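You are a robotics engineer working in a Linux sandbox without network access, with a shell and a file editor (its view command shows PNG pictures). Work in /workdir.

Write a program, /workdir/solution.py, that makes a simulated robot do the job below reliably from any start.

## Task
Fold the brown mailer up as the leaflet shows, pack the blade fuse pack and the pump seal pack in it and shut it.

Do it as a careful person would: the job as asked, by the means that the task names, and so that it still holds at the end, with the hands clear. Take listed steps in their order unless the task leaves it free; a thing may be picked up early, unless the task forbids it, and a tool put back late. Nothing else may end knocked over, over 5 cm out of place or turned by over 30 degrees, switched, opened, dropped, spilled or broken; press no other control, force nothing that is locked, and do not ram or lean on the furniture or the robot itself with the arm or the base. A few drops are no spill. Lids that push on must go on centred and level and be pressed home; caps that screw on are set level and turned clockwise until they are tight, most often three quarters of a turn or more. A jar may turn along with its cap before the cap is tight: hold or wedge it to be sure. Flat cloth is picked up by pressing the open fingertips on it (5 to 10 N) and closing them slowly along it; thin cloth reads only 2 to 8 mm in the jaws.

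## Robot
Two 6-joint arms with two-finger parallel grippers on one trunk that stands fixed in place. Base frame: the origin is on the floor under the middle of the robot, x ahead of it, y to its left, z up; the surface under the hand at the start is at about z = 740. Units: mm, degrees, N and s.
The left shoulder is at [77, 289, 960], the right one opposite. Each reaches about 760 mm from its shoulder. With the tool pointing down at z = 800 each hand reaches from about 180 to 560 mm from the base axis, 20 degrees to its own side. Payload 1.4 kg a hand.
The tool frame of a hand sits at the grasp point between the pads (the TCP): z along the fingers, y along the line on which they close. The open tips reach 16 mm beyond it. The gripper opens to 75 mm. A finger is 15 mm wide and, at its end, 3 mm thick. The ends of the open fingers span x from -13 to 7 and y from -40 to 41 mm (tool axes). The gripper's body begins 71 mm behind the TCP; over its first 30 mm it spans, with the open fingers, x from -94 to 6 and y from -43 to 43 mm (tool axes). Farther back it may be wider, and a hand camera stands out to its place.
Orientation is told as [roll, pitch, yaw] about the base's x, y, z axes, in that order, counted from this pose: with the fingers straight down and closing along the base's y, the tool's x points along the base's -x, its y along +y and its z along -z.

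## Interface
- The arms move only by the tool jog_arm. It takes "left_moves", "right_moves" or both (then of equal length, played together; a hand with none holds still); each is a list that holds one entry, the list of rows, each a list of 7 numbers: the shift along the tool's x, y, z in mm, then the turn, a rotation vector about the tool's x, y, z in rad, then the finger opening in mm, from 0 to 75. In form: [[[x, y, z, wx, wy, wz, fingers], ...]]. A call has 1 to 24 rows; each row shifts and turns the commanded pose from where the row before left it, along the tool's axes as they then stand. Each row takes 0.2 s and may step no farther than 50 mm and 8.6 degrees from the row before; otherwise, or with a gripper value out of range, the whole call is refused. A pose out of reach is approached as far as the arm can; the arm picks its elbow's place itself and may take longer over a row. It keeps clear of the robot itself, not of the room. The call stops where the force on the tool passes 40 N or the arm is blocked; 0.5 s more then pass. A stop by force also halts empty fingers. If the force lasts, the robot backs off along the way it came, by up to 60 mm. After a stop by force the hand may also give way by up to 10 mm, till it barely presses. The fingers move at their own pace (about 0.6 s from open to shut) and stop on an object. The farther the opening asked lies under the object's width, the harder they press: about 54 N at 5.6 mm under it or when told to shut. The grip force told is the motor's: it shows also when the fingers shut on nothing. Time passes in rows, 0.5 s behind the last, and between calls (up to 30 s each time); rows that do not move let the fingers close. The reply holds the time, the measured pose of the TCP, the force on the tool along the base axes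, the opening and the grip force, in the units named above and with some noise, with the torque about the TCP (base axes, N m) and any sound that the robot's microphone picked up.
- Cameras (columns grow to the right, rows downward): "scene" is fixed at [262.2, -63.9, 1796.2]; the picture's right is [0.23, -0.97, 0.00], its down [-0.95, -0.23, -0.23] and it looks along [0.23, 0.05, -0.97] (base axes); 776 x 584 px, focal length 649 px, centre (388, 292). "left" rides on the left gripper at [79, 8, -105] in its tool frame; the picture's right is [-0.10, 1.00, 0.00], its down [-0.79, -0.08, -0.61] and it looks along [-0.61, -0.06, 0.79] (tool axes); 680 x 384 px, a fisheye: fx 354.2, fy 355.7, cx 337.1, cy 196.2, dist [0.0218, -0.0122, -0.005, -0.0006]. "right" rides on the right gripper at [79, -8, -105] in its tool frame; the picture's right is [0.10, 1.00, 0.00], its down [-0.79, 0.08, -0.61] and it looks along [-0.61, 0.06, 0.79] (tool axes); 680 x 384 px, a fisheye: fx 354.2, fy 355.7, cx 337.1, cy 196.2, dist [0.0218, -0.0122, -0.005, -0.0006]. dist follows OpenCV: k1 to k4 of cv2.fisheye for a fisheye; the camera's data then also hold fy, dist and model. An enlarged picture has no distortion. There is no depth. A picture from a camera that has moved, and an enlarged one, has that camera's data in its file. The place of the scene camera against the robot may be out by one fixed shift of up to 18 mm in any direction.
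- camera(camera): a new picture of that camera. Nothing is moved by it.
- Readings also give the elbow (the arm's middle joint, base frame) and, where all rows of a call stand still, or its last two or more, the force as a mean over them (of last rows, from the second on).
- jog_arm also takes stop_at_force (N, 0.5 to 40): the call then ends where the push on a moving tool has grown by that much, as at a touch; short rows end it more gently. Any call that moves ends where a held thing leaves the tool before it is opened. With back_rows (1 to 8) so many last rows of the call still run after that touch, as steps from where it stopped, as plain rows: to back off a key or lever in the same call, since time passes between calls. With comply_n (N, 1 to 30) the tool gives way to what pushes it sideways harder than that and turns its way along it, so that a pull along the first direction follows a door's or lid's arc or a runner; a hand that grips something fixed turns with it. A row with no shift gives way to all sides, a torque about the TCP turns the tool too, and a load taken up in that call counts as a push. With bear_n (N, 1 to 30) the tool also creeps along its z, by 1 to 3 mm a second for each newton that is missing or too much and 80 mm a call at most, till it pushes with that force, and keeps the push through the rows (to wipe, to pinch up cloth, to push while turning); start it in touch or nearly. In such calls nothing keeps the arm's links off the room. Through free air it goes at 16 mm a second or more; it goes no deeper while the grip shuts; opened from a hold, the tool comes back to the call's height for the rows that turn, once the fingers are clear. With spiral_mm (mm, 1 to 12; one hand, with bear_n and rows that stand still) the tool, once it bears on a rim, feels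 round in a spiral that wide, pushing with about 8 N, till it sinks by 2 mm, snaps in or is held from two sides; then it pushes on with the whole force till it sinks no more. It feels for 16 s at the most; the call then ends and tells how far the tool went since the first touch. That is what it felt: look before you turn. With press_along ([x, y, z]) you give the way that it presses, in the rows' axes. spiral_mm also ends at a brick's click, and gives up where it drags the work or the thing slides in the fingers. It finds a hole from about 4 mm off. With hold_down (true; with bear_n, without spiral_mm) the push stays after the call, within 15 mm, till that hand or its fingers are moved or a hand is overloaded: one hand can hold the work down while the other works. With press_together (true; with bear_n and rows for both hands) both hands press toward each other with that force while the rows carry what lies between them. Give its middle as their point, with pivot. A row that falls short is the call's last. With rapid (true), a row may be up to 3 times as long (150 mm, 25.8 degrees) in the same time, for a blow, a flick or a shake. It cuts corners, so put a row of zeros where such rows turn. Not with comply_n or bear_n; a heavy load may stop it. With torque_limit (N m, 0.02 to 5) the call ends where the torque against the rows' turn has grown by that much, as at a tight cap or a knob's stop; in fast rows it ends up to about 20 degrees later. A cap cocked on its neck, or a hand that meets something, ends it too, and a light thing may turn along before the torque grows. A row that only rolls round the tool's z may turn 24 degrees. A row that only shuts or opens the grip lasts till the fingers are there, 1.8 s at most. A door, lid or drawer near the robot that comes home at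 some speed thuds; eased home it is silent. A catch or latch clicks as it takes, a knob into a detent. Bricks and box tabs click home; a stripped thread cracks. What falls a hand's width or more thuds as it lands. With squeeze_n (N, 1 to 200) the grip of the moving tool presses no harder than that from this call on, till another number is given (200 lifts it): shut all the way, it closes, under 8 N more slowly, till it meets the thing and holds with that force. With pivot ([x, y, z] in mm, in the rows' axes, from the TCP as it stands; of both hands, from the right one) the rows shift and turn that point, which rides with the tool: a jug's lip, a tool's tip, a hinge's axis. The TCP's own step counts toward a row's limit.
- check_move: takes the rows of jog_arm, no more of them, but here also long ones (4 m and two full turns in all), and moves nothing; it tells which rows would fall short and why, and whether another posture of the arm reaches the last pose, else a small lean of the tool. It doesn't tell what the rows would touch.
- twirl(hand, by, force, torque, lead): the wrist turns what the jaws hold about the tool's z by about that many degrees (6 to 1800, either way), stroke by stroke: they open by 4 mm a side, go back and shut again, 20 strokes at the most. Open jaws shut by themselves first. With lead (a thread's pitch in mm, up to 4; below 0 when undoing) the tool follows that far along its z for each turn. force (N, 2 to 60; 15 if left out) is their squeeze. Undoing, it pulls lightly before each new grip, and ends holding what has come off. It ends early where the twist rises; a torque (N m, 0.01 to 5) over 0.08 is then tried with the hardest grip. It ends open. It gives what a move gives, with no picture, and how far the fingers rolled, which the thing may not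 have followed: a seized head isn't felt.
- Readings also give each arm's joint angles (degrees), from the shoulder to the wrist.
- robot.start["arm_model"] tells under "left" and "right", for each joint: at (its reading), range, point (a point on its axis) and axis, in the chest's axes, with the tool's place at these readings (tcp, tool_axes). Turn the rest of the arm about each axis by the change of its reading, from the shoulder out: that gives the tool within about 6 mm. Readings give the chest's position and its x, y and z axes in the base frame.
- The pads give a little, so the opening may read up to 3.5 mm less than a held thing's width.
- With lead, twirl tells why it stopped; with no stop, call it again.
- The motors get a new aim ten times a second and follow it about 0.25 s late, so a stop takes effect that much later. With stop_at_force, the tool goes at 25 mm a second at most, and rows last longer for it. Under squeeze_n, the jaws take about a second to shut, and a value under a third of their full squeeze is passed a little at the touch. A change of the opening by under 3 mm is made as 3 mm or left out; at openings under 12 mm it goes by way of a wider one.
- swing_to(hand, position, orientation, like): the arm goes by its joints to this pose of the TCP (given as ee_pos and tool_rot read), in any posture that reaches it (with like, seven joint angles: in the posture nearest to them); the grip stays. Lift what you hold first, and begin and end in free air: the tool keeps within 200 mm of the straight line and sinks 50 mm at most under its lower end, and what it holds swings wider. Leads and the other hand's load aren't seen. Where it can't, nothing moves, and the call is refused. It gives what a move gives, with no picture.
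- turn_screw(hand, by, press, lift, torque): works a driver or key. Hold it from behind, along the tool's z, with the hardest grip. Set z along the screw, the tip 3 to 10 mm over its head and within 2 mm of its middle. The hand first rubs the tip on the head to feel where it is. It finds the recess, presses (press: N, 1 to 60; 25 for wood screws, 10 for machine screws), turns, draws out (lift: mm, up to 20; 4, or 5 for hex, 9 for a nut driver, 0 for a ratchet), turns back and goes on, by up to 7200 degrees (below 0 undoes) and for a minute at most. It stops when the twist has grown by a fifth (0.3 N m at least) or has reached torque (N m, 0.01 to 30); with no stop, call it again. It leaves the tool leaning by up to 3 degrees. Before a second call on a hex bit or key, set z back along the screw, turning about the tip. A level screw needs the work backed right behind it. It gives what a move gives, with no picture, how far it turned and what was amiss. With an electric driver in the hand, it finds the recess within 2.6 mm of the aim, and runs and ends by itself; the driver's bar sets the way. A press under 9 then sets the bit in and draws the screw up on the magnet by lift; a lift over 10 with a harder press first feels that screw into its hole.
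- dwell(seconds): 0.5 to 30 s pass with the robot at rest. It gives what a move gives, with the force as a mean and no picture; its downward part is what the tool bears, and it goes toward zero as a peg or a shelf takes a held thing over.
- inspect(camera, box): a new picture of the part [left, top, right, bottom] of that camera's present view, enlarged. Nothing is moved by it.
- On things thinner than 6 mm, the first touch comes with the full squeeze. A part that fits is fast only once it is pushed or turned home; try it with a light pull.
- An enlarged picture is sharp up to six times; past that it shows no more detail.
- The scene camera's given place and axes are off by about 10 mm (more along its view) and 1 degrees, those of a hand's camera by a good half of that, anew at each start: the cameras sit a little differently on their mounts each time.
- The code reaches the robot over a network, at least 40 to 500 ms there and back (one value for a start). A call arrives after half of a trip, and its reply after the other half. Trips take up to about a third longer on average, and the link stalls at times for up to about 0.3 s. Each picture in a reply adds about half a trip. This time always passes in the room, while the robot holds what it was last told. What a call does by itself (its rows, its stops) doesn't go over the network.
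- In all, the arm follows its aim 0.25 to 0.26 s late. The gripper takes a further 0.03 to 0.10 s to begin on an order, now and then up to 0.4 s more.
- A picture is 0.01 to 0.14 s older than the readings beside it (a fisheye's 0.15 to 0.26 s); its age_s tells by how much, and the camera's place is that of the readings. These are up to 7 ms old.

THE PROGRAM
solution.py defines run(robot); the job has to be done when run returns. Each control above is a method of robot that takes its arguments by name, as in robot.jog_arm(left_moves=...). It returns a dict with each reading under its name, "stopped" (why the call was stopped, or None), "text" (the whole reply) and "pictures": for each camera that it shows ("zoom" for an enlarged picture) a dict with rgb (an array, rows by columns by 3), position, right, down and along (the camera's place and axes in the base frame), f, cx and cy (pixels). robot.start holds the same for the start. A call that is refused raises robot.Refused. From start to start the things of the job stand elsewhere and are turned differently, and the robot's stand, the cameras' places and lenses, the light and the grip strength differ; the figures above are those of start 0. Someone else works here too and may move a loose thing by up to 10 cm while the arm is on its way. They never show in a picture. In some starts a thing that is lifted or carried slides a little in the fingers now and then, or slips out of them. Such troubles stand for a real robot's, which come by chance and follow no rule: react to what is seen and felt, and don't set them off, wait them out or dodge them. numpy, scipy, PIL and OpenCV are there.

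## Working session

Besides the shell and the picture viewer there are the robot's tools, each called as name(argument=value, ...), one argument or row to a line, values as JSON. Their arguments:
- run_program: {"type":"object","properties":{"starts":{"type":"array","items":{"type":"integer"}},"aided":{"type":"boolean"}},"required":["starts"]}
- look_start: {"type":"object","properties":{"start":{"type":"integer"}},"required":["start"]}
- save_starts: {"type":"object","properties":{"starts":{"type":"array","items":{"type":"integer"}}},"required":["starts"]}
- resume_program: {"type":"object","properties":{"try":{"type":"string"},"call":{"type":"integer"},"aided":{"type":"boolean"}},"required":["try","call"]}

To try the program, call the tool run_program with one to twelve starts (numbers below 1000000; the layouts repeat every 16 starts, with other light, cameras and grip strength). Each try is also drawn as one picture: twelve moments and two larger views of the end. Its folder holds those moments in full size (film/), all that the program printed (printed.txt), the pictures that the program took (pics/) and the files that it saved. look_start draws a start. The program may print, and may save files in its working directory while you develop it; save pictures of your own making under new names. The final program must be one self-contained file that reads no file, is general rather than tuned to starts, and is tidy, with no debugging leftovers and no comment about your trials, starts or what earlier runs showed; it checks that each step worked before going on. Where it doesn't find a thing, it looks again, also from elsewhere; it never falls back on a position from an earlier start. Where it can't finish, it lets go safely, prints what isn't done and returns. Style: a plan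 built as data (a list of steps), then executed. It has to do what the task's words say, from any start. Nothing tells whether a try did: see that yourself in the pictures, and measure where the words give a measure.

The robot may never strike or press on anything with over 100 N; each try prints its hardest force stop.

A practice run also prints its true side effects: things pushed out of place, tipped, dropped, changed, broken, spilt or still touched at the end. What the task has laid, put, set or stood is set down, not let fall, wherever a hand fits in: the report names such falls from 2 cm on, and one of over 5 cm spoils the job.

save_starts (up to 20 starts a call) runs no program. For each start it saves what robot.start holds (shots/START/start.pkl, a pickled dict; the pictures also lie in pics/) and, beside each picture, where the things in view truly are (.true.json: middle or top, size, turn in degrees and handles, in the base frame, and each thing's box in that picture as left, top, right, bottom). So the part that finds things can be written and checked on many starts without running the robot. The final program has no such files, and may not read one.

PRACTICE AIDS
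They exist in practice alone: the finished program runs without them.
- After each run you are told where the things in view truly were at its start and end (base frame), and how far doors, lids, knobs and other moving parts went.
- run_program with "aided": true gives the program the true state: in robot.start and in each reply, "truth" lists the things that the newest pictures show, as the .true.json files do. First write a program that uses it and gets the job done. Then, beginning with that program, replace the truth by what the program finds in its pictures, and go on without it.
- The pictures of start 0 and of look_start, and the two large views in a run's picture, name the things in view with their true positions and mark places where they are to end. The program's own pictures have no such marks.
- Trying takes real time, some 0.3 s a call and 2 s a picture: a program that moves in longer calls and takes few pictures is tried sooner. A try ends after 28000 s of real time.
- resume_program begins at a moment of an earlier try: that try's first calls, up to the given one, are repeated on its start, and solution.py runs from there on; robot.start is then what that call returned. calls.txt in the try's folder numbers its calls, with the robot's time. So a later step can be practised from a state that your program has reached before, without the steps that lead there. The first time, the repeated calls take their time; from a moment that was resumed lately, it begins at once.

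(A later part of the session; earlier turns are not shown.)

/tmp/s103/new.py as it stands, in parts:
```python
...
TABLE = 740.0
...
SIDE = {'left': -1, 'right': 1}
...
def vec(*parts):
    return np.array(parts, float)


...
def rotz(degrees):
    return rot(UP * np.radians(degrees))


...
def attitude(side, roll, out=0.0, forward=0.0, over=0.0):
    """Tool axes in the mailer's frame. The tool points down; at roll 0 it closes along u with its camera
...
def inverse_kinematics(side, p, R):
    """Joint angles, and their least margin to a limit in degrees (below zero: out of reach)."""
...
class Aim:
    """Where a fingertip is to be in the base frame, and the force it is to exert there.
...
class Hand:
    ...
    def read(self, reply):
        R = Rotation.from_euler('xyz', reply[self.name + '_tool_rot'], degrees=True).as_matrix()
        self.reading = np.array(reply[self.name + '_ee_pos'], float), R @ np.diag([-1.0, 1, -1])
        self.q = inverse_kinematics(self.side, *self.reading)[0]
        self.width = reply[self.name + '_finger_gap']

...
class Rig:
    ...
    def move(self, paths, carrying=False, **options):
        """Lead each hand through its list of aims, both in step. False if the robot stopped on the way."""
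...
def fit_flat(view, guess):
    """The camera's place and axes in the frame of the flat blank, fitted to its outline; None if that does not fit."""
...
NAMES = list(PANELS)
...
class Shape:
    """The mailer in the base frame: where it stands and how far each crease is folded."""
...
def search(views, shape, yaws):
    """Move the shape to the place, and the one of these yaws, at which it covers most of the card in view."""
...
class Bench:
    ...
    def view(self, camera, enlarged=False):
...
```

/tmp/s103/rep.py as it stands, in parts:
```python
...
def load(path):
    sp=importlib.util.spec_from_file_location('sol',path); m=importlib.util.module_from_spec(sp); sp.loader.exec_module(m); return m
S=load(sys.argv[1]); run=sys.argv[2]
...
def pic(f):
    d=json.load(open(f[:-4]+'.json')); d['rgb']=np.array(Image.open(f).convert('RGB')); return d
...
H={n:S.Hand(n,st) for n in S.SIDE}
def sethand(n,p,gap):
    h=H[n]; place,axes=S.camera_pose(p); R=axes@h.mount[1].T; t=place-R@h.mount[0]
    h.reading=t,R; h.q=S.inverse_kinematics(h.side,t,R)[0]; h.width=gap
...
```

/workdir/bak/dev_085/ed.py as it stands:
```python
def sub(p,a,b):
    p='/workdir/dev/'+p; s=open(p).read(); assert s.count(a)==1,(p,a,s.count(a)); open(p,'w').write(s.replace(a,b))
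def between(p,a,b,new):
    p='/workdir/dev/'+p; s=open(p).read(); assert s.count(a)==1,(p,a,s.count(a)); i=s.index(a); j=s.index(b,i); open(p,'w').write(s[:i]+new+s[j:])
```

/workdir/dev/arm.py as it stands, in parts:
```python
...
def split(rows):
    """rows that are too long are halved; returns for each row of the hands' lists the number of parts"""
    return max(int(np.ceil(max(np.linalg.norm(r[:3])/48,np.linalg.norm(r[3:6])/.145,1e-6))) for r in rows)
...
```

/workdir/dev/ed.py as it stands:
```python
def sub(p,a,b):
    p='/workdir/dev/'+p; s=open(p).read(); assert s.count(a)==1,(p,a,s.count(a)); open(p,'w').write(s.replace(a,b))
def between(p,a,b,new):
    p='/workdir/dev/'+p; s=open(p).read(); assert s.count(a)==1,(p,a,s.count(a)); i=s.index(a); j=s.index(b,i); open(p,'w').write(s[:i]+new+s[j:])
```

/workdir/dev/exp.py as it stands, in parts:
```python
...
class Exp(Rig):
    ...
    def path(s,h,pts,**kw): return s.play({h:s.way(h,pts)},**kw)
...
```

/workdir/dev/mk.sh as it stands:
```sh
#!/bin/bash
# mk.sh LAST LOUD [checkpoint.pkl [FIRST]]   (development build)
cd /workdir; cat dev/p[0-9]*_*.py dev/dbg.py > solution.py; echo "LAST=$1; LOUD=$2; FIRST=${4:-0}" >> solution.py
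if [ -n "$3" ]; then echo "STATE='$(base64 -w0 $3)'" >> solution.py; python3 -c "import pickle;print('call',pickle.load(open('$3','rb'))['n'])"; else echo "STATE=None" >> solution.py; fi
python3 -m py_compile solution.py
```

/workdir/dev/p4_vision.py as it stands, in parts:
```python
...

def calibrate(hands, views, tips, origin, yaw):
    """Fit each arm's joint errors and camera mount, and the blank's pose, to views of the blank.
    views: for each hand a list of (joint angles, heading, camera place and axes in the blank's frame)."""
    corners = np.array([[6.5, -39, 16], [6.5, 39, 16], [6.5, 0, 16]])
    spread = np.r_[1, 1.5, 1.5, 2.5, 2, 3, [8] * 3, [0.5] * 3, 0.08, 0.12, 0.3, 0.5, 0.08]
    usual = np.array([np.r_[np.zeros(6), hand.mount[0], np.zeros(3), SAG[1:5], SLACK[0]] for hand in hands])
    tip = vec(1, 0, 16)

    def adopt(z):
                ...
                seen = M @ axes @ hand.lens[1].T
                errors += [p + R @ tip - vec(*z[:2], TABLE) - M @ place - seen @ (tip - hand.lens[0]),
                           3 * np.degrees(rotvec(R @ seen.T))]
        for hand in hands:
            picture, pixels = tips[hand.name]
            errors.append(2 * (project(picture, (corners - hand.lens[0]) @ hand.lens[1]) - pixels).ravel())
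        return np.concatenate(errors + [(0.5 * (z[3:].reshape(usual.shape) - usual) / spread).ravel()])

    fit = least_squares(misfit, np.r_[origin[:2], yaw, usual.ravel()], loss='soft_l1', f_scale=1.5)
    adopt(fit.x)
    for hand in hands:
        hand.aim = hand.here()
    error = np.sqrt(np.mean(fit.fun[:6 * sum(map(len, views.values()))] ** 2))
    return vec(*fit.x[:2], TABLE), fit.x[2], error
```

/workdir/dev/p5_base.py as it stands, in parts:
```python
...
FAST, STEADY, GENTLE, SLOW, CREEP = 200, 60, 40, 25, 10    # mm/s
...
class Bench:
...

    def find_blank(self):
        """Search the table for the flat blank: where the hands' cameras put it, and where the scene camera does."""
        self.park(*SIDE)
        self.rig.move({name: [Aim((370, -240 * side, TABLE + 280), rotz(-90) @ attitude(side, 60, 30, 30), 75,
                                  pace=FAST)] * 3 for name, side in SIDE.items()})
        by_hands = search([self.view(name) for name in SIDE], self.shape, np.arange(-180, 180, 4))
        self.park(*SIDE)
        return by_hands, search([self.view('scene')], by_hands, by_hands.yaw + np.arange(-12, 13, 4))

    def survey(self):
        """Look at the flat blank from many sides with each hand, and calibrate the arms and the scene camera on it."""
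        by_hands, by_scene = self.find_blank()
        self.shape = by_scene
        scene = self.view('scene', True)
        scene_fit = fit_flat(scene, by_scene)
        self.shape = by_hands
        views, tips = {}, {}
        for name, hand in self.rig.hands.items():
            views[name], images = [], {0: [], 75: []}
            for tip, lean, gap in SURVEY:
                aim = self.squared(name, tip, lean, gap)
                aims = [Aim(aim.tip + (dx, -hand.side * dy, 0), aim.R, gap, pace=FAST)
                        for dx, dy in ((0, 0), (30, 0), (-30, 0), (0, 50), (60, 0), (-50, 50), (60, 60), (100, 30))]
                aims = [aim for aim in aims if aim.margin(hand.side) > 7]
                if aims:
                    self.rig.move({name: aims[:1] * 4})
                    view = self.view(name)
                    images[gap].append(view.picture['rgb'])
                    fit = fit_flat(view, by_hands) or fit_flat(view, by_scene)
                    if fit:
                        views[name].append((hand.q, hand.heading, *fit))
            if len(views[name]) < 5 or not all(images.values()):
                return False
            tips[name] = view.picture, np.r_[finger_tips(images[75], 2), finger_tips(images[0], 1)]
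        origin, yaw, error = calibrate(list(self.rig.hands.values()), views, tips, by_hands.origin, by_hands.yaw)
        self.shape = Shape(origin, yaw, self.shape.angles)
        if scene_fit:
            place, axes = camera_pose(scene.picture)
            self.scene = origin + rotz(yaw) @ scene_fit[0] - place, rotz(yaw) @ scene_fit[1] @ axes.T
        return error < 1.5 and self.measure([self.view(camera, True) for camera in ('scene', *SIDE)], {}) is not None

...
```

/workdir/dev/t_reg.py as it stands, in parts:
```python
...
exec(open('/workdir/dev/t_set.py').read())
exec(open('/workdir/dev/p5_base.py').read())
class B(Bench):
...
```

View /tmp/m.png

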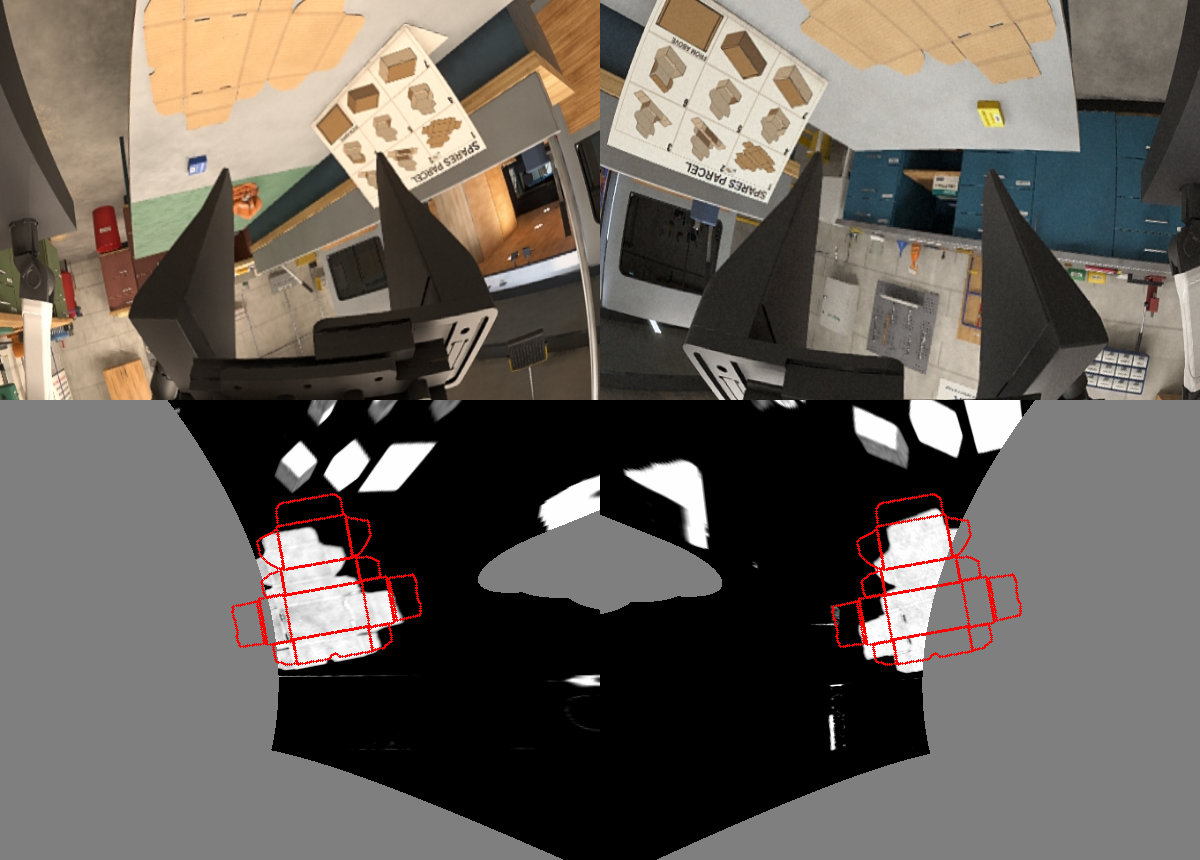

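```bash
cd /workdir && cat > /tmp/s103/rep3.py <<'E'
import sys
runs=sys.argv[2:]
src=open('/tmp/s103/rep.py').read().split('F=sorted')[0]
exec(src)
T=[json.load(open(f'shots/{n}/pics/000_scene.true.json'))['things'][0] for n in range(16)]
import time
sh=S.Shape(S.vec(400,0,S.TABLE),-90,dict.fromkeys(S.NAMES[1:],0.0))
for run in runs:
    t=T[int(run.split('start')[1])%16]
    F=[f for f in sorted(glob.glob(run+'/pics/*.png')) if '/000_' not in f][:22]
    P=[pic(f) for f in F]
    sethand('left',P[0],75); sethand('right',P[1],75)
    V=[view(P[0],'left'),view(P[1],'right')]
    def park():
        for n,s in S.SIDE.items():
            a=S.Aim((280,-430*s,S.TABLE+185),S.rotz(-90-25*s)@S.attitude(s,0),75); h=H[n]; h.reading=a.tcp,a.R; h.q=S.inverse_kinematics(s,a.tcp,a.R)[0]; h.width=75
    park(); V.append(view(P[2],'scene')); Z=view(P[3],'scene')
    E=[S.search([v],sh,np.arange(-270,90,4)) for v in V]
    E=np.array([[*e.origin[:2],e.yaw] for e in E]); m=np.median(E,0); tr=np.array([*t['centre'][:2],t['yaw']])
    g=S.Shape(S.vec(*m[:2],740),m[2],sh.angles)
    def fb(v,g):
        f=S.fit_flat(v,g)
        if f: return '1',f
        f=S.fit_flat(v,S.search([v],g,g.yaw+np.arange(-12,13,4)))
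        return ('2' if f else '.'),f
    out=[]
    for d in ((0,0,0),(40,-30,0),(-40,30,0)):
        gg=S.Shape(g.origin+d,g.yaw,sh.angles); s=fb(Z,gg)[0]+' '; res=[]
        for f,p in zip(F[4:],P[4:]):
            n=f.split('_')[-1][:-4]
            if n not in S.SIDE or (n=='left' and 'r' in s): break
            if n=='right' and 'r' not in s: s+='r'
            sethand(n,p,75 if p['rgb'][330,340].mean()>0 and p['rgb'][230,340].mean()>70 else 0); v=view(p,n); k,fit=fb(v,gg)
            if fit:
                e=np.linalg.norm(S.vec(*tr[:2],740)+S.rotz(tr[2])@fit[0]-v.place)
                if e>40: k='X'
            s+=k
        out.append(s); park()
    print(run[-8:],*[(e-tr).round().astype(int) for e in E],'med',(m-tr).round(),*out,sep=' | ',flush=True)
E
python3 /tmp/s103/rep3.py /tmp/s103/new.py runs/087_*
```

```text
start103 | [-58  47   6] | [-33 -58   6] | [ 67 -13   2] | med | [-33. -13.   6.] | 2 111111211r1 | 2 211111111r1 | 2 12121.211r2
start200 | [2 3 0] | [ -3 -32   4] | [32 -2  0] | med | [ 2. -2.  0.] | 1 111111111r11111111 | 1 121112121r22211211 | 2 111111111r11111111
start201 | [-16  15   1] | [-66 -80   1] | [ -6 -20   1] | med | [-16. -20.   1.] | 1 111111111r11111111 | 1 22211X221r12211111 | 2 121111111r21222221
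start205 | [-12 -23   4] | [18 -3  8] | [-12   7   0] | med | [-12.  -3.   4.] | 1 111111111r111111111 | 1 111111211r111111211 | 1 122111111r112X11111
start206 | [-1 14 -3] | [-6  9 -3] | [ 4 -1  1] | med | [-1.  9. -3.] | 1 11111111r111111111 | 1 22122111r211121221 | 1 11111111r122111211
start212 | [-10  45  -7] | [-20 -15  -3] | [-20 -35   1] | med | [-20. -15.  -3.] | 1 111111111r111111111 | 2 112111111r122112111 | 1 122111221r112211211
start215 | [-63  52   2] | [-23 -43   6] | [-13 -18   2] | med | [-23. -18.   2.] | 1 11111111r111111111 | 1 1111..12r122121111 | 1 12.1.121r122X11211
_start23 | [-63  57   6] | [-18 -53   6] | [ -3 -13   2] | med | [-18. -13.   6.] | 1 11111111r111111111 | 1 11.11.22r222111111 | 1 11.1.121r111111211
_start27 | [ 23 -38  -5] | [-7 -8 -1] | [-7 27 -1] | med | [-7. -8. -1.] | 1 111111111r111111111 | 2 221111221r111211121 | 2 122222121r122111111
_start39 | [-53  42   6] | [-13 -33   6] | [-8 12  2] | med | [-13.  12.   6.] | 1 11111111r111111111 | 1 11111121r111111111 | 1 12.11111r122112211
_start55 | [-58  62   2] | [-13 -43   6] | [-18  -8   2] | med | [-18.  -8.   2.] | 1 11111111r111111111 | 1 11.11.12r122111111 | 1 11111121r111211211
7_start7 | [-63  62   6] | [-18 -43   6] | [12 -8  2] | med | [-18.  -8.   6.] | 1 11111121r111111111 | 1 11211.12r122111111 | 2 11111121r111111211
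```

```bash
cd /workdir && python3 - <<'E'
import sys; sys.path.insert(0,'dev')
from ed import *
between('p5_base.py','    def find_blank(self):','        views, tips = {}, {}','''    def find_blank(self):
        """Search the table for the flat blank with each camera, and take the middle one of their answers."""
        self.park(*SIDE)
        self.rig.move({name: [Aim((370, -240 * side, TABLE + 280), rotz(-90) @ attitude(side, 60, 30, 30), 75,
                                  pace=FAST)] * 3 for name, side in SIDE.items()})
        views = [self.view(name) for name in SIDE]
        self.park(*SIDE)
        found = [search([view], self.shape, np.arange(-270, 90, 4)) for view in (*views, self.view('scene'))]
        self.shape = Shape(np.median([shape.origin for shape in found], 0), np.median([shape.yaw for shape in found]),
                           self.shape.angles)

    def sight(self, view):
        """The camera's pose in the frame of the flat blank, which is sought anew if it is not where expected."""
        return (fit_flat(view, self.shape)
                or fit_flat(view, search([view], self.shape, self.shape.yaw + np.arange(-12, 13, 4))))

    def survey(self):
        """Look at the flat blank from many sides with each hand, and calibrate the arms and the scene camera on it."""
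        self.find_blank()
        scene = self.view('scene', True)
        scene_fit = self.sight(scene)
''')
sub('p5_base.py','fit = fit_flat(view, by_hands) or fit_flat(view, by_scene)','fit = self.sight(view)')
sub('p5_base.py','views, tips, by_hands.origin, by_hands.yaw)','views, tips, self.shape)')
sub('p4_vision.py','def calibrate(hands, views, tips, origin, yaw):','def calibrate(hands, views, tips, guess):')
sub('p4_vision.py','np.r_[origin[:2], yaw, usual.ravel()]','np.r_[guess.origin[:2], guess.yaw, usual.ravel()]')
E
sed -n 175,222p dev/p5_base.py; dev/mk.sh 40 0
```

```text
            raise Failed('the mailer does not look as it should')

    def find_blank(self):
        """Search the table for the flat blank with each camera, and take the middle one of their answers."""
        self.park(*SIDE)
        self.rig.move({name: [Aim((370, -240 * side, TABLE + 280), rotz(-90) @ attitude(side, 60, 30, 30), 75,
                                  pace=FAST)] * 3 for name, side in SIDE.items()})
        views = [self.view(name) for name in SIDE]
        self.park(*SIDE)
        found = [search([view], self.shape, np.arange(-270, 90, 4)) for view in (*views, self.view('scene'))]
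        self.shape = Shape(np.median([shape.origin for shape in found], 0), np.median([shape.yaw for shape in found]),
                           self.shape.angles)

    def sight(self, view):
        """The camera's pose in the frame of the flat blank, which is sought anew if it is not where expected."""
        return (fit_flat(view, self.shape)
                or fit_flat(view, search([view], self.shape, self.shape.yaw + np.arange(-12, 13, 4))))

    def survey(self):
        """Look at the flat blank from many sides with each hand, and calibrate the arms and the scene camera on it."""
        self.find_blank()
        scene = self.view('scene', True)
        scene_fit = self.sight(scene)
        views, tips = {}, {}
        for name, hand in self.rig.hands.items():
            views[name], images = [], {0: [], 75: []}
            for tip, lean, gap in SURVEY:
                aim = self.squared(name, tip, lean, gap)
                aims = [Aim(aim.tip + (dx, -hand.side * dy, 0), aim.R, gap, pace=FAST)
                        for dx, dy in ((0, 0), (30, 0), (-30, 0), (0, 50), (60, 0), (-50, 50), (60, 60), (100, 30))]
                aims = [aim for aim in aims if aim.margin(hand.side) > 7]
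                if aims:
                    self.rig.move({name: aims[:1] * 4})
                    view = self.view(name)
                    images[gap].append(view.picture['rgb'])
                    fit = self.sight(view)
                    if fit:
                        views[name].append((hand.q, hand.heading, *fit))
            if len(views[name]) < 5 or not all(images.values()):
                return False
            tips[name] = view.picture, np.r_[finger_tips(images[75], 2), finger_tips(images[0], 1)]
        origin, yaw, error = calibrate(list(self.rig.hands.values()), views, tips, self.shape)
        self.shape = Shape(origin, yaw, self.shape.angles)
        if scene_fit:
            place, axes = camera_pose(scene.picture)
            self.scene = origin + rotz(yaw) @ scene_fit[0] - place, rotz(yaw) @ scene_fit[1] @ axes.T
        return error < 1.5 and self.measure([self.view(camera, True) for camera in ('scene', *SIDE)], {}) is not None
```

save_starts(
  starts=[300,301,302,303,304,305,306,307,308,309,310,311,312,313,314,315,316,317,318,319],
)

```text
shots/300: start.pkl, pics/000_scene.true.json, pics/000_right.true.json, pics/000_left.true.json
shots/301: start.pkl, pics/000_scene.true.json, pics/000_right.true.json, pics/000_left.true.json
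shots/302: start.pkl, pics/000_scene.true.json, pics/000_right.true.json, pics/000_left.true.json
shots/303: start.pkl, pics/000_scene.true.json, pics/000_right.true.json, pics/000_left.true.json
shots/304: start.pkl, pics/000_scene.true.json, pics/000_right.true.json, pics/000_left.true.json
shots/305: start.pkl, pics/000_scene.true.json, pics/000_right.true.json, pics/000_left.true.json
shots/306: start.pkl, pics/000_scene.true.json, pics/000_right.true.json, pics/000_left.true.json
shots/307: start.pkl, pics/000_scene.true.json, pics/000_right.true.json, pics/000_left.true.json
shots/308: start.pkl, pics/000_scene.true.json, pics/000_right.true.json, pics/000_left.true.json
shots/309: start.pkl, pics/000_scene.true.json, pics/000_right.true.json, pics/000_left.true.json
shots/310: start.pkl, pics/000_scene.true.json, pics/000_right.true.json, pics/000_left.true.json
shots/311: start.pkl, pics/000_scene.true.json, pics/000_right.true.json, pics/000_left.true.json
shots/312: start.pkl, pics/000_scene.true.json, pics/000_right.true.json, pics/000_left.true.json
shots/313: start.pkl, pics/000_scene.true.json, pics/000_right.true.json, pics/000_left.true.json
shots/314: start.pkl, pics/000_scene.true.json, pics/000_right.true.json, pics/000_left.true.json
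shots/315: start.pkl, pics/000_scene.true.json, pics/000_right.true.json, pics/000_left.true.json
shots/316: start.pkl, pics/000_scene.true.json, pics/000_right.true.json, pics/000_left.true.json
shots/317: start.pkl, pics/000_scene.true.json, pics/000_right.true.json, pics/000_left.true.json
shots/318: start.pkl, pics/000_scene.true.json, pics/000_right.true.json, pics/000_left.true.json
shots/319: start.pkl, pics/000_scene.true.json, pics/000_right.true.json, pics/000_left.true.json
```

save_starts(
  starts=[320,321,322,323,324,325,326,327,328,329,330,331,332,333,334,335,336,337,338,339],
)

```text
shots/320: start.pkl, pics/000_scene.true.json, pics/000_right.true.json, pics/000_left.true.json
shots/321: start.pkl, pics/000_scene.true.json, pics/000_right.true.json, pics/000_left.true.json
shots/322: start.pkl, pics/000_scene.true.json, pics/000_right.true.json, pics/000_left.true.json
shots/323: start.pkl, pics/000_scene.true.json, pics/000_right.true.json, pics/000_left.true.json
shots/324: start.pkl, pics/000_scene.true.json, pics/000_right.true.json, pics/000_left.true.json
shots/325: start.pkl, pics/000_scene.true.json, pics/000_right.true.json, pics/000_left.true.json
shots/326: start.pkl, pics/000_scene.true.json, pics/000_right.true.json, pics/000_left.true.json
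shots/327: start.pkl, pics/000_scene.true.json, pics/000_right.true.json, pics/000_left.true.json
shots/328: start.pkl, pics/000_scene.true.json, pics/000_right.true.json, pics/000_left.true.json
shots/329: start.pkl, pics/000_scene.true.json, pics/000_right.true.json, pics/000_left.true.json
shots/330: start.pkl, pics/000_scene.true.json, pics/000_right.true.json, pics/000_left.true.json
shots/331: start.pkl, pics/000_scene.true.json, pics/000_right.true.json, pics/000_left.true.json
shots/332: start.pkl, pics/000_scene.true.json, pics/000_right.true.json, pics/000_left.true.json
shots/333: start.pkl, pics/000_scene.true.json, pics/000_right.true.json, pics/000_left.true.json
shots/334: start.pkl, pics/000_scene.true.json, pics/000_right.true.json, pics/000_left.true.json
shots/335: start.pkl, pics/000_scene.true.json, pics/000_right.true.json, pics/000_left.true.json
shots/336: start.pkl, pics/000_scene.true.json, pics/000_right.true.json, pics/000_left.true.json
shots/337: start.pkl, pics/000_scene.true.json, pics/000_right.true.json, pics/000_left.true.json
shots/338: start.pkl, pics/000_scene.true.json, pics/000_right.true.json, pics/000_left.true.json
shots/339: start.pkl, pics/000_scene.true.json, pics/000_right.true.json, pics/000_left.true.json
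```

save_starts(
  starts=[340,341,342,343,344,345,346,347,348,349,350,351,352,353,354,355,356,357,358,359],
)

```text
shots/340: start.pkl, pics/000_scene.true.json, pics/000_right.true.json, pics/000_left.true.json
shots/341: start.pkl, pics/000_scene.true.json, pics/000_right.true.json, pics/000_left.true.json
shots/342: start.pkl, pics/000_scene.true.json, pics/000_right.true.json, pics/000_left.true.json
shots/343: start.pkl, pics/000_scene.true.json, pics/000_right.true.json, pics/000_left.true.json
shots/344: start.pkl, pics/000_scene.true.json, pics/000_right.true.json, pics/000_left.true.json
shots/345: start.pkl, pics/000_scene.true.json, pics/000_right.true.json, pics/000_left.true.json
shots/346: start.pkl, pics/000_scene.true.json, pics/000_right.true.json, pics/000_left.true.json
shots/347: start.pkl, pics/000_scene.true.json, pics/000_right.true.json, pics/000_left.true.json
shots/348: start.pkl, pics/000_scene.true.json, pics/000_right.true.json, pics/000_left.true.json
shots/349: start.pkl, pics/000_scene.true.json, pics/000_right.true.json, pics/000_left.true.json
shots/350: start.pkl, pics/000_scene.true.json, pics/000_right.true.json, pics/000_left.true.json
shots/351: start.pkl, pics/000_scene.true.json, pics/000_right.true.json, pics/000_left.true.json
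shots/352: start.pkl, pics/000_scene.true.json, pics/000_right.true.json, pics/000_left.true.json
shots/353: start.pkl, pics/000_scene.true.json, pics/000_right.true.json, pics/000_left.true.json
shots/354: start.pkl, pics/000_scene.true.json, pics/000_right.true.json, pics/000_left.true.json
shots/355: start.pkl, pics/000_scene.true.json, pics/000_right.true.json, pics/000_left.true.json
shots/356: start.pkl, pics/000_scene.true.json, pics/000_right.true.json, pics/000_left.true.json
shots/357: start.pkl, pics/000_scene.true.json, pics/000_right.true.json, pics/000_left.true.json
shots/358: start.pkl, pics/000_scene.true.json, pics/000_right.true.json, pics/000_left.true.json
shots/359: start.pkl, pics/000_scene.true.json, pics/000_right.true.json, pics/000_left.true.json
```

```bash
cd /workdir && python3 - <<'E'
import json,glob,numpy as np
from PIL import Image
rows=[]
for n in list(range(200,220))+list(range(300,360)):
    d=json.load(open(f'shots/{n}/pics/000_scene.json')); p=np.array(d['position']); v=p-(400,0,740)
    b=[]
    for c in ('scene','left','right'):
        im=np.array(Image.open(f'shots/{n}/pics/000_{c}.png').convert('RGB')).astype(float)
        b.append((np.percentile(im.mean(2),80),(im.max(2)>=254).mean(),np.median(im[...,0]+1)/np.median(im[...,2]+1)))
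    rows.append((n,np.linalg.norm(v),np.degrees(np.arcsin(v[2]/np.linalg.norm(v))),np.linalg.norm(v)/d['f'],p,np.array(b)))
print('oblique'); 
for r in sorted(rows,key=lambda r:r[2])[:12]: print(r[0],r[0]%16,r[4].round().astype(int),'dist %.0f elev %.0f mm/px %.1f'%r[1:4])
print('dark',[(r[0],r[5][:,0].round().tolist()) for r in sorted(rows,key=lambda r:r[5][:,0].min())[:5]])
print('clipped',[(r[0],r[5][:,1].round(2).tolist()) for r in sorted(rows,key=lambda r:-r[5][:,1].max())[:6]])
print('coarse',[(r[0],round(r[3],1)) for r in sorted(rows,key=lambda r:-r[3])[:5]])
E
```

```text
oblique
300 12 [ 371 -819 1401] dist 1053 elev 39 mm/px 1.4
348 12 [ 533 -808 1428] dist 1070 elev 40 mm/px 1.6
212 4 [  91 -738 1450] dist 1070 elev 42 mm/px 1.3
346 10 [ 349  615 1498] dist 978 elev 51 mm/px 1.4
323 3 [ 262  752 1865] dist 1361 elev 56 mm/px 1.8
214 6 [ -54 -287 2034] dist 1401 elev 67 mm/px 1.7
301 13 [ 140 -328 1752] dist 1095 elev 68 mm/px 2.1
342 6 [  84 -245 1715] dist 1054 elev 68 mm/px 1.8
349 13 [  43 -411 2078] dist 1445 elev 68 mm/px 1.9
202 10 [ -58 -240 2055] dist 1413 elev 69 mm/px 1.8
321 1 [ 232 -370 1779] dist 1115 elev 69 mm/px 1.9
317 13 [ 184 -334 1762] dist 1096 elev 69 mm/px 2.0
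dark [(303, [108.0, 162.0, 169.0]), (218, [129.0, 168.0, 134.0]), (306, [163.0, 135.0, 198.0]), (311, [136.0, 167.0, 186.0]), (200, [165.0, 193.0, 139.0])]
clipped [(203, [0.06, 0.01, 0.23]), (215, [0.03, 0.15, 0.0]), (333, [0.08, 0.0, 0.0]), (332, [0.06, 0.0, 0.08]), (302, [0.07, 0.0, 0.0]), (344, [0.02, 0.02, 0.06])]
coarse [(313, np.float64(2.9)), (337, np.float64(2.7)), (338, np.float64(2.7)), (217, np.float64(2.5)), (332, np.float64(2.5))]
```

run_program(
  starts=[103,300,348,346,323,303,306,203,333,313,337,344],
  aided=true,
)

```text
start 103: the program ran to its end; ended at 1341 s after 649 calls; force stops 0; side effects: none; picture: runs/091_start103/film.png
truly, at the start (base frame, mm): brown mailer middle [473.0, -67.0, 741.0], turned -80.0 degrees; blade fuse pack middle [517.0, 267.0, 749.0], turned -96.0 degrees; brown mailer inside top [477.0, -67.0, 743.0], turned -80.0 degrees; pump seal pack middle [526.0, -492.0, 749.0], turned -83.0 degrees; brown mailer right front ear middle [410.0, -201.0, 741.0], turned to -0.0 degrees (shut 90.0, open 0.0); brown mailer front wall middle [387.0, -83.0, 741.0], turned to 0.0 degrees (shut 90.0, open 0.0); brown mailer right outer wall middle [497.0, -195.0, 741.0], turned to -0.0 degrees (shut 90.0, open 0.0); brown mailer right wall top middle [503.0, -230.0, 741.0], turned to 0.0 degrees (shut 90.0, open 0.0); brown mailer right inner wall middle [509.0, -263.0, 741.0], turned to 0.0 degrees (shut 90.0, open 0.0); brown mailer left front ear middle [366.0, 35.0, 741.0], turned to -0.0 degrees (shut 90.0, open 0.0); brown mailer right back ear middle [580.0, -170.0, 741.0], turned to 0.0 degrees (shut 90.0, open 0.0); brown mailer back wall middle [560.0, -51.0, 741.0], turned to -0.0 degrees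 (shut 90.0, open 0.0); brown mailer left outer wall middle [450.0, 60.0, 741.0], turned to -0.0 degrees (shut 90.0, open 0.0); brown mailer left wall top middle [444.0, 95.0, 741.0], turned to 0.0 degrees (shut 90.0, open 0.0); brown mailer left back ear middle [537.0, 66.0, 741.0], turned to 0.0 degrees (shut 90.0, open 0.0); brown mailer right lid wing middle [665.0, -144.0, 741.0], turned to 0.0 degrees (shut 90.0, open 0.0)
truly, at the end (base frame, mm): brown mailer middle [366.0, 5.0, 741.0], turned -95.0 degrees; brown mailer right wall top middle [358.0, -90.0, 805.0], turned to 87.3 degrees (shut 90.0, open 0.0); brown mailer left wall top middle [374.0, 100.0, 805.0], turned to 89.6 degrees (shut 90.0, open 0.0); brown mailer left front ear middle [343.0, 103.0, 772.0], turned to 89.5 degrees (shut 90.0, open 0.0); brown mailer right outer wall middle [358.0, -93.0, 773.0], turned to 89.6 degrees (shut 90.0, open 0.0); brown mailer left outer wall middle [375.0, 103.0, 773.0], turned to 89.6 degrees (shut 90.0, open 0.0); brown mailer right inner wall middle [358.0, -86.0, 774.0], turned to 92.1 degrees (shut 90.0, open 0.0); brown mailer right lid wing middle [360.0, -79.0, 779.0], turned to 95.6 degrees (shut 90.0, open 0.0); brown mailer left lid wing middle [374.0, 90.0, 779.0], turned to 95.2 degrees (shut 90.0, open 0.0)
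truly, parts that move: brown mailer right front ear turns from 90 (shut) to 0 (open) degrees: -0 at the start, -9.9 to 150.9 on the way, 89.5 at the end; brown mailer front wall turns from 90 (shut) to 0 (open) degrees: 0 at the start, -1.3 to 141.2 on the way, 89.2 at the end; brown mailer right outer wall turns from 90 (shut) to 0 (open) degrees: -0 at the start, -0 to 90.4 on the way, 89.6 at the end; brown mailer right wall top turns from 90 (shut) to 0 (open) degrees: 0 at the start, -0.2 to 88.2 on the way, 87.3 at the end; brown mailer right inner wall turns from 90 (shut) to 0 (open) degrees: 0 at the start, 0 to 117.3 on the way, 92.1 at the end; brown mailer left front ear turns from 90 (shut) to 0 (open) degrees: -0 at the start, -9.9 to 151 on the way, 89.5 at the end; brown mailer right back ear turns from 90 (shut) to 0 (open) degrees: 0 at the start, -8 to 144.7 on the way, 89.5 at the end; brown mailer back wall turns from 90 (shut) to 0 (open) degrees: -0 at the start, -0 to 98.1 on the way, 91.2 at the end
steps 0 3 3 3 4 6 7 8 10 9 12 11 14 13 16 15 18 19 20 22 23 24 25 25 26 27 28 29 30 31 32 33 DONE t=1341

start 300: the program ran to its end; ended at 1287 s after 664 calls; force stops 0; side effects: none; picture: runs/091_start300/film.png
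truly, at the start (base frame, mm): brown mailer middle [423.0, -52.0, 741.0], turned -79.0 degrees; blade fuse pack middle [403.0, 315.0, 749.0], turned -10.0 degrees; brown mailer inside top [427.0, -51.0, 743.0], turned -79.0 degrees; pump seal pack middle [416.0, -358.0, 749.0], turned -89.0 degrees; brown mailer left front ear middle [316.0, 50.0, 741.0], turned to -0.0 degrees (shut 90.0, open 0.0); brown mailer left outer wall middle [399.0, 76.0, 741.0], turned to -0.0 degrees (shut 90.0, open 0.0); brown mailer left wall top middle [393.0, 110.0, 741.0], turned to 0.0 degrees (shut 90.0, open 0.0); brown mailer left inner wall middle [386.0, 144.0, 741.0], turned to 0.0 degrees (shut 90.0, open 0.0); brown mailer front wall middle [337.0, -68.0, 741.0], turned to 0.0 degrees (shut 90.0, open 0.0); brown mailer right front ear middle [360.0, -186.0, 741.0], turned to -0.0 degrees (shut 90.0, open 0.0); brown mailer left back ear middle [486.0, 82.0, 741.0], turned to 0.0 degrees (shut 90.0, open 0.0); brown mailer right outer wall middle [447.0, -180.0, 741.0], turned to -0.0 degrees (shut 90.0, open 0.0); brown mailer right wall top middle [454.0, -214.0, 741.0], turned to 0.0 degrees (shut 90.0, open 0.0); brown mailer back wall middle [510.0, -35.0, 741.0], turned to -0.0 degrees (shut 90.0, open 0.0); brown mailer right inner wall middle [460.0, -248.0, 741.0], turned to 0.0 degrees (shut 90.0, open 0.0); brown mailer left lid wing middle [574.0, 89.0, 741.0], turned to 0.0 degrees (shut 90.0, open 0.0)
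truly, at the end (base frame, mm): brown mailer middle [365.0, -13.0, 741.0], turned -90.0 degrees; brown mailer right wall top middle [365.0, -108.0, 805.0], turned to 88.3 degrees (shut 90.0, open 0.0); brown mailer right outer wall middle [365.0, -112.0, 773.0], turned to 89.6 degrees (shut 90.0, open 0.0); brown mailer right inner wall middle [365.0, -104.0, 774.0], turned to 91.1 degrees (shut 90.0, open 0.0); brown mailer right lid wing middle [366.0, -98.0, 779.0], turned to 94.5 degrees (shut 90.0, open 0.0); brown mailer left wall top middle [365.0, 82.0, 805.0], turned to 88.6 degrees (shut 90.0, open 0.0); brown mailer left outer wall middle [365.0, 86.0, 773.0], turned to 89.6 degrees (shut 90.0, open 0.0); brown mailer left inner wall middle [365.0, 78.0, 774.0], turned to 90.8 degrees (shut 90.0, open 0.0); brown mailer left lid wing middle [366.0, 72.0, 779.0], turned to 94.3 degrees (shut 90.0, open 0.0); brown mailer lid middle [365.0, -13.0, 802.0], turned to 91.2 degrees (shut 90.0, open 0.0); brown mailer front wall middle [308.0, -13.0, 773.0], turned to 89.2 degrees (shut 90.0, open 0.0)
truly, parts that move: brown mailer left front ear turns from 90 (shut) to 0 (open) degrees: -0 at the start, -11.7 to 148.2 on the way, 89.5 at the end; brown mailer left outer wall turns from 90 (shut) to 0 (open) degrees: -0 at the start, -0.3 to 90.4 on the way, 89.6 at the end; brown mailer left wall top turns from 90 (shut) to 0 (open) degrees: 0 at the start, -0.3 to 99.6 on the way, 88.6 at the end; brown mailer left inner wall turns from 90 (shut) to 0 (open) degrees: 0 at the start, 0 to 113.5 on the way, 90.8 at the end; brown mailer front wall turns from 90 (shut) to 0 (open) degrees: 0 at the start, 0 to 142 on the way, 89.2 at the end; brown mailer right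 front ear turns from 90 (shut) to 0 (open) degrees: -0 at the start, -11.7 to 151.9 on the way, 89.5 at the end; brown mailer left back ear turns from 90 (shut) to 0 (open) degrees: 0 at the start, -7.7 to 151 on the way, 89.5 at the end; brown mailer right outer wall turns from 90 (shut) to 0 (open) degrees: -0 at the start, -0 to 90.4 on the way, 89.6 at the end
steps 0 1 3 3 4 6 7 8 10 9 12 11 14 13 16 15 18 19 20 22 23 24 25 26 26 27 28 29 30 31 32 33 DONE t=1287

start 348: the program ran to its end; ended at 1312 s after 701 calls; force stops 0; side effects: none; picture: runs/091_start348/film.png
truly, at the start (base frame, mm): brown mailer middle [423.0, -52.0, 741.0], turned -79.0 degrees; blade fuse pack middle [403.0, 315.0, 749.0], turned -10.0 degrees; brown mailer inside top [427.0, -51.0, 743.0], turned -79.0 degrees; pump seal pack middle [416.0, -358.0, 749.0], turned -89.0 degrees; brown mailer right front ear middle [360.0, -186.0, 741.0], turned to -0.0 degrees (shut 90.0, open 0.0); brown mailer right outer wall middle [447.0, -180.0, 741.0], turned to -0.0 degrees (shut 90.0, open 0.0); brown mailer front wall middle [337.0, -68.0, 741.0], turned to 0.0 degrees (shut 90.0, open 0.0); brown mailer right wall top middle [454.0, -214.0, 741.0], turned to 0.0 degrees (shut 90.0, open 0.0); brown mailer left front ear middle [316.0, 50.0, 741.0], turned to -0.0 degrees (shut 90.0, open 0.0); brown mailer left wall top middle [393.0, 110.0, 741.0], turned to 0.0 degrees (shut 90.0, open 0.0); brown mailer left inner wall middle [386.0, 144.0, 741.0], turned to 0.0 degrees (shut 90.0, open 0.0); brown mailer right inner wall middle [460.0, -248.0, 741.0], turned to 0.0 degrees (shut 90.0, open 0.0); brown mailer left outer wall middle [399.0, 76.0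, 741.0], turned to -0.0 degrees (shut 90.0, open 0.0); brown mailer right back ear middle [531.0, -154.0, 741.0], turned to 0.0 degrees (shut 90.0, open 0.0); brown mailer left back ear middle [486.0, 82.0, 741.0], turned to 0.0 degrees (shut 90.0, open 0.0); brown mailer back wall middle [510.0, -35.0, 741.0], turned to -0.0 degrees (shut 90.0, open 0.0)
truly, at the end (base frame, mm): brown mailer middle [366.0, -18.0, 741.0], turned -89.0 degrees; brown mailer left wall top middle [365.0, 78.0, 805.0], turned to 89.1 degrees (shut 90.0, open 0.0); brown mailer right wall top middle [367.0, -113.0, 805.0], turned to 88.1 degrees (shut 90.0, open 0.0); brown mailer left outer wall middle [365.0, 81.0, 773.0], turned to 89.6 degrees (shut 90.0, open 0.0); brown mailer left front ear middle [333.0, 77.0, 772.0], turned to 89.5 degrees (shut 90.0, open 0.0); brown mailer left lid wing middle [366.0, 68.0, 779.0], turned to 94.6 degrees (shut 90.0, open 0.0); brown mailer left inner wall middle [365.0, 74.0, 774.0], turned to 90.3 degrees (shut 90.0, open 0.0); brown mailer right outer wall middle [367.0, -116.0, 773.0], turned to 89.6 degrees (shut 90.0, open 0.0); brown mailer right lid wing middle [368.0, -103.0, 779.0], turned to 94.8 degrees (shut 90.0, open 0.0); brown mailer right inner wall middle [367.0, -109.0, 774.0], turned to 91.2 degrees (shut 90.0, open 0.0); brown mailer lid middle [366.0, -18.0, 802.0], turned to 91.5 degrees (shut 90.0, open 0.0); brown mailer front wall middle [309.0, -18.0, 773.0], turned to 89.4 degrees (shut 90.0, open 0.0); brown mailer tuck flap middle [312.0, -18.0, 772.0], turned to 88.1 degrees (shut 90.0, open 0.0); brown mailer back wall middle [422.0, -17.0, 773.0], turned to 90.9 degrees (shut 90.0, open 0.0)
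truly, parts that move: brown mailer right front ear turns from 90 (shut) to 0 (open) degrees: -0 at the start, -11.6 to 145.9 on the way, 89.5 at the end; brown mailer right outer wall turns from 90 (shut) to 0 (open) degrees: -0 at the start, -0 to 90.4 on the way, 89.6 at the end; brown mailer front wall turns from 90 (shut) to 0 (open) degrees: 0 at the start, 0 to 141.9 on the way, 89.4 at the end; brown mailer right wall top turns from 90 (shut) to 0 (open) degrees: 0 at the start, -0.3 to 89.3 on the way, 88.1 at the end; brown mailer left front ear turns from 90 (shut) to 0 (open) degrees: -0 at the start, -11.6 to 147.2 on the way, 89.5 at the end; brown mailer left wall top turns from 90 (shut) to 0 (open) degrees: 0 at the start, -0.3 to 99.3 on the way, 89.1 at the end; brown mailer left inner wall turns from 90 (shut) to 0 (open) degrees: 0 at the start, 0 to 108.1 on the way, 90.3 at the end; brown mailer right inner wall turns from 90 (shut) to 0 (open) degrees: 0 at the start, 0 to 114.1 on the way, 91.2 at the end
Stopped: could not shut the lid.
FAILED 33 shut the lid call 701 | ['lid=85(92) tk=88']
steps 0 1 3 3 3 4 6 7 8 10 9 12 11 14 13 16 15 18 19 20 22 23 24 25 26 26 27 28 29 30 31 32 33 33 33 33  t=1312

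start 346: the program ran to its end; ended at 1226 s after 657 calls; force stops 0; side effects: none; picture: runs/091_start346/film.png
truly, at the start (base frame, mm): brown mailer middle [333.0, -35.0, 741.0], turned -104.0 degrees; blade fuse pack middle [376.0, 289.0, 749.0], turned -100.0 degrees; brown mailer inside top [337.0, -36.0, 743.0], turned -104.0 degrees; pump seal pack middle [348.0, -417.0, 749.0], turned -102.0 degrees; brown mailer left front ear middle [279.0, 103.0, 741.0], turned to -0.0 degrees (shut 90.0, open 0.0); brown mailer front wall middle [248.0, -13.0, 741.0], turned to 0.0 degrees (shut 90.0, open 0.0); brown mailer left outer wall middle [365.0, 91.0, 741.0], turned to -0.0 degrees (shut 90.0, open 0.0); brown mailer right inner wall middle [285.0, -228.0, 741.0], turned to 0.0 degrees (shut 90.0, open 0.0); brown mailer right wall top middle [293.0, -195.0, 741.0], turned to 0.0 degrees (shut 90.0, open 0.0); brown mailer left wall top middle [374.0, 125.0, 741.0], turned to 0.0 degrees (shut 90.0, open 0.0); brown mailer right outer wall middle [301.0, -161.0, 741.0], turned to -0.0 degrees (shut 90.0, open 0.0); brown mailer right back ear middle [388.0, -172.0, 741.0], turned to 0.0 degrees (shut 90.0, open 0.0); brown mailer left inner wall middle [382.0, 158.0, 741.0], turned to 0.0 degrees (shut 90.0, open 0.0); brown mailer right front ear middle [220.0, -130.0, 741.0], turned to -0.0 degrees (shut 90.0, open 0.0); brown mailer left back ear middle [447.0, 60.0, 741.0], turned to 0.0 degrees (shut 90.0, open 0.0); brown mailer right lid wing middle [476.0, -184.0, 741.0], turned to 0.0 degrees (shut 90.0, open 0.0)
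truly, at the end (base frame, mm): brown mailer right wall top middle [386.0, -94.0, 805.0], turned to 85.8 degrees (shut 90.0, open 0.0); brown mailer left wall top middle [391.0, 97.0, 805.0], turned to 88.9 degrees (shut 90.0, open 0.0); brown mailer right outer wall middle [386.0, -97.0, 773.0], turned to 89.6 degrees (shut 90.0, open 0.0); brown mailer left outer wall middle [391.0, 100.0, 773.0], turned to 89.6 degrees (shut 90.0, open 0.0); brown mailer right inner wall middle [387.0, -90.0, 774.0], turned to 93.5 degrees (shut 90.0, open 0.0); brown mailer right lid wing middle [388.0, -84.0, 779.0], turned to 93.8 degrees (shut 90.0, open 0.0); brown mailer left lid wing middle [391.0, 87.0, 779.0], turned to 93.5 degrees (shut 90.0, open 0.0)
truly, parts that move: brown mailer left front ear turns from 90 (shut) to 0 (open) degrees: -0 at the start, -10.7 to 151.2 on the way, 89.5 at the end; brown mailer front wall turns from 90 (shut) to 0 (open) degrees: 0 at the start, 0 to 141.5 on the way, 89.2 at the end; brown mailer left outer wall turns from 90 (shut) to 0 (open) degrees: -0 at the start, -0.3 to 90.4 on the way, 89.6 at the end; brown mailer right inner wall turns from 90 (shut) to 0 (open) degrees: 0 at the start, 0 to 119.5 on the way, 93.5 at the end; brown mailer right wall top turns from 90 (shut) to 0 (open) degrees: 0 at the start, -0.3 to 86.1 on the way, 85.8 at the end; brown mailer left wall top turns from 90 (shut) to 0 (open) degrees: 0 at the start, -0.3 to 99.2 on the way, 88.9 at the end; brown mailer right outer wall turns from 90 (shut) to 0 (open) degrees: -0 at the start, -0 to 90.4 on the way, 89.6 at the end; brown mailer right back ear turns from 90 (shut) to 0 (open) degrees: 0 at the start, -7.9 to 149.9 on the way, 89.5 at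 the end
steps 0 1 3 3 4 6 7 8 10 9 12 11 14 13 16 15 18 19 20 22 23 24 25 26 27 28 29 30 31 32 33 DONE t=1226

start 323: the program ran to its end; ended at 1434 s after 714 calls; force stops 0; side effects: none; picture: runs/091_start323/film.png
truly, at the start (base frame, mm): brown mailer middle [467.0, -24.0, 741.0], turned -118.0 degrees; blade fuse pack middle [490.0, 350.0, 749.0], turned 86.0 degrees; brown mailer inside top [471.0, -26.0, 743.0], turned -118.0 degrees; pump seal pack middle [501.0, -398.0, 749.0], turned -61.0 degrees; brown mailer front wall middle [390.0, 17.0, 741.0], turned to 0.0 degrees (shut 90.0, open 0.0); brown mailer left front ear middle [446.0, 123.0, 741.0], turned to -0.0 degrees (shut 90.0, open 0.0); brown mailer right front ear middle [335.0, -90.0, 741.0], turned to -0.0 degrees (shut 90.0, open 0.0); brown mailer right wall top middle [391.0, -170.0, 741.0], turned to 0.0 degrees (shut 90.0, open 0.0); brown mailer right inner wall middle [375.0, -200.0, 741.0], turned to 0.0 degrees (shut 90.0, open 0.0); brown mailer right outer wall middle [407.0, -139.0, 741.0], turned to -0.0 degrees (shut 90.0, open 0.0); brown mailer left outer wall middle [528.0, 91.0, 741.0], turned to -0.0 degrees (shut 90.0, open 0.0); brown mailer left wall top middle [544.0, 122.0, 741.0], turned to 0.0 degrees (shut 90.0, open 0.0); brown mailer right back ear middle [488.0, -170.0, 741.0], turned to 0.0 degrees (shut 90.0, open 0.0); brown mailer left inner wall middle [560.0, 153.0, 741.0], turned to 0.0 degrees (shut 90.0, open 0.0); brown mailer back wall middle [546.0, -65.0, 741.0], turned to -0.0 degrees (shut 90.0, open 0.0); brown mailer left back ear middle [600.0, 42.0, 741.0], turned to 0.0 degrees (shut 90.0, open 0.0)
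truly, at the end (base frame, mm): brown mailer middle [376.0, 1.0, 741.0], turned -96.0 degrees; brown mailer right wall top middle [366.0, -94.0, 805.0], turned to 88.0 degrees (shut 90.0, open 0.0); brown mailer left wall top middle [386.0, 96.0, 805.0], turned to 88.3 degrees (shut 90.0, open 0.0); brown mailer right outer wall middle [366.0, -97.0, 773.0], turned to 89.6 degrees (shut 90.0, open 0.0); brown mailer left outer wall middle [386.0, 99.0, 773.0], turned to 89.6 degrees (shut 90.0, open 0.0); brown mailer right inner wall middle [366.0, -90.0, 774.0], turned to 91.3 degrees (shut 90.0, open 0.0); brown mailer right lid wing middle [368.0, -84.0, 779.0], turned to 94.4 degrees (shut 90.0, open 0.0); brown mailer left lid wing middle [386.0, 86.0, 779.0], turned to 94.2 degrees (shut 90.0, open 0.0)
truly, parts that move: brown mailer front wall turns from 90 (shut) to 0 (open) degrees: 0 at the start, 0 to 141.5 on the way, 89.3 at the end; brown mailer left front ear turns from 90 (shut) to 0 (open) degrees: -0 at the start, -10.6 to 152.3 on the way, 89.5 at the end; brown mailer right front ear turns from 90 (shut) to 0 (open) degrees: -0 at the start, -10.6 to 149.8 on the way, 89.5 at the end; brown mailer right wall top turns from 90 (shut) to 0 (open) degrees: 0 at the start, -0.3 to 89.1 on the way, 88 at the end; brown mailer right inner wall turns from 90 (shut) to 0 (open) degrees: 0 at the start, -0.1 to 112.8 on the way, 91.3 at the end; brown mailer right outer wall turns from 90 (shut) to 0 (open) degrees: -0 at the start, -0 to 90.5 on the way, 89.6 at the end; brown mailer left outer wall turns from 90 (shut) to 0 (open) degrees: -0 at the start, -0.3 to 90.4 on the way, 89.6 at the end; brown mailer left wall top turns from 90 (shut) to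 0 (open) degrees: 0 at the start, -0.3 to 99.1 on the way, 88.3 at the end
steps 0 3 3 3 3 3 3 3 4 6 7 8 10 9 12 11 14 13 16 15 18 19 20 22 23 24 25 25 26 27 28 29 30 31 32 33 DONE t=1434

start 303: the program ran to its end; ended at 1247 s after 655 calls; force stops 0; side effects: none; picture: runs/091_start303/film.png
truly, at the start (base frame, mm): brown mailer middle [413.0, -31.0, 741.0], turned -127.0 degrees; blade fuse pack middle [449.0, 235.0, 749.0], turned 35.0 degrees; brown mailer inside top [416.0, -34.0, 743.0], turned -127.0 degrees; pump seal pack middle [409.0, -378.0, 749.0], turned -65.0 degrees; brown mailer right outer wall middle [335.0, -135.0, 741.0], turned to -0.0 degrees (shut 90.0, open 0.0); brown mailer right wall top middle [314.0, -163.0, 741.0], turned to 0.0 degrees (shut 90.0, open 0.0); brown mailer right back ear middle [410.0, -179.0, 741.0], turned to 0.0 degrees (shut 90.0, open 0.0); brown mailer right inner wall middle [293.0, -190.0, 741.0], turned to 0.0 degrees (shut 90.0, open 0.0); brown mailer right front ear middle [272.0, -75.0, 741.0], turned to -0.0 degrees (shut 90.0, open 0.0); brown mailer right lid wing middle [486.0, -225.0, 741.0], turned to 0.0 degrees (shut 90.0, open 0.0); brown mailer back wall middle [483.0, -84.0, 741.0], turned to -0.0 degrees (shut 90.0, open 0.0); brown mailer front wall middle [343.0, 22.0, 741.0], turned to 0.0 degrees (shut 90.0, open 0.0); brown mailer lid middle [552.0, -137.0, 741.0], turned to -0.0 degrees (shut 90.0, open 0.0); brown mailer tuck flap middle [618.0, -186.0, 741.0], turned to -0.0 degrees (shut 90.0, open 0.0); brown mailer left back ear middle [555.0, 12.0, 741.0], turned to 0.0 degrees (shut 90.0, open 0.0); brown mailer left outer wall middle [492.0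, 72.0, 741.0], turned to -0.0 degrees (shut 90.0, open 0.0)
truly, at the end (base frame, mm): brown mailer middle [372.0, -1.0, 741.0], turned -96.0 degrees; brown mailer left wall top middle [382.0, 94.0, 805.0], turned to 88.1 degrees (shut 90.0, open 0.0); brown mailer left front ear middle [350.0, 97.0, 772.0], turned to 89.5 degrees (shut 90.0, open 0.0); brown mailer right wall top middle [363.0, -95.0, 805.0], turned to 87.6 degrees (shut 90.0, open 0.0); brown mailer left outer wall middle [382.0, 97.0, 773.0], turned to 89.6 degrees (shut 90.0, open 0.0); brown mailer left inner wall middle [382.0, 90.0, 774.0], turned to 91.3 degrees (shut 90.0, open 0.0); brown mailer right outer wall middle [362.0, -99.0, 773.0], turned to 89.6 degrees (shut 90.0, open 0.0); brown mailer right front ear middle [331.0, -92.0, 772.0], turned to 89.5 degrees (shut 90.0, open 0.0); brown mailer left lid wing middle [382.0, 84.0, 779.0], turned to 94.1 degrees (shut 90.0, open 0.0); brown mailer right inner wall middle [363.0, -92.0, 774.0], turned to 91.8 degrees (shut 90.0, open 0.0); brown mailer right lid wing middle [365.0, -86.0, 779.0], turned to 93.8 degrees (shut 90.0, open 0.0)
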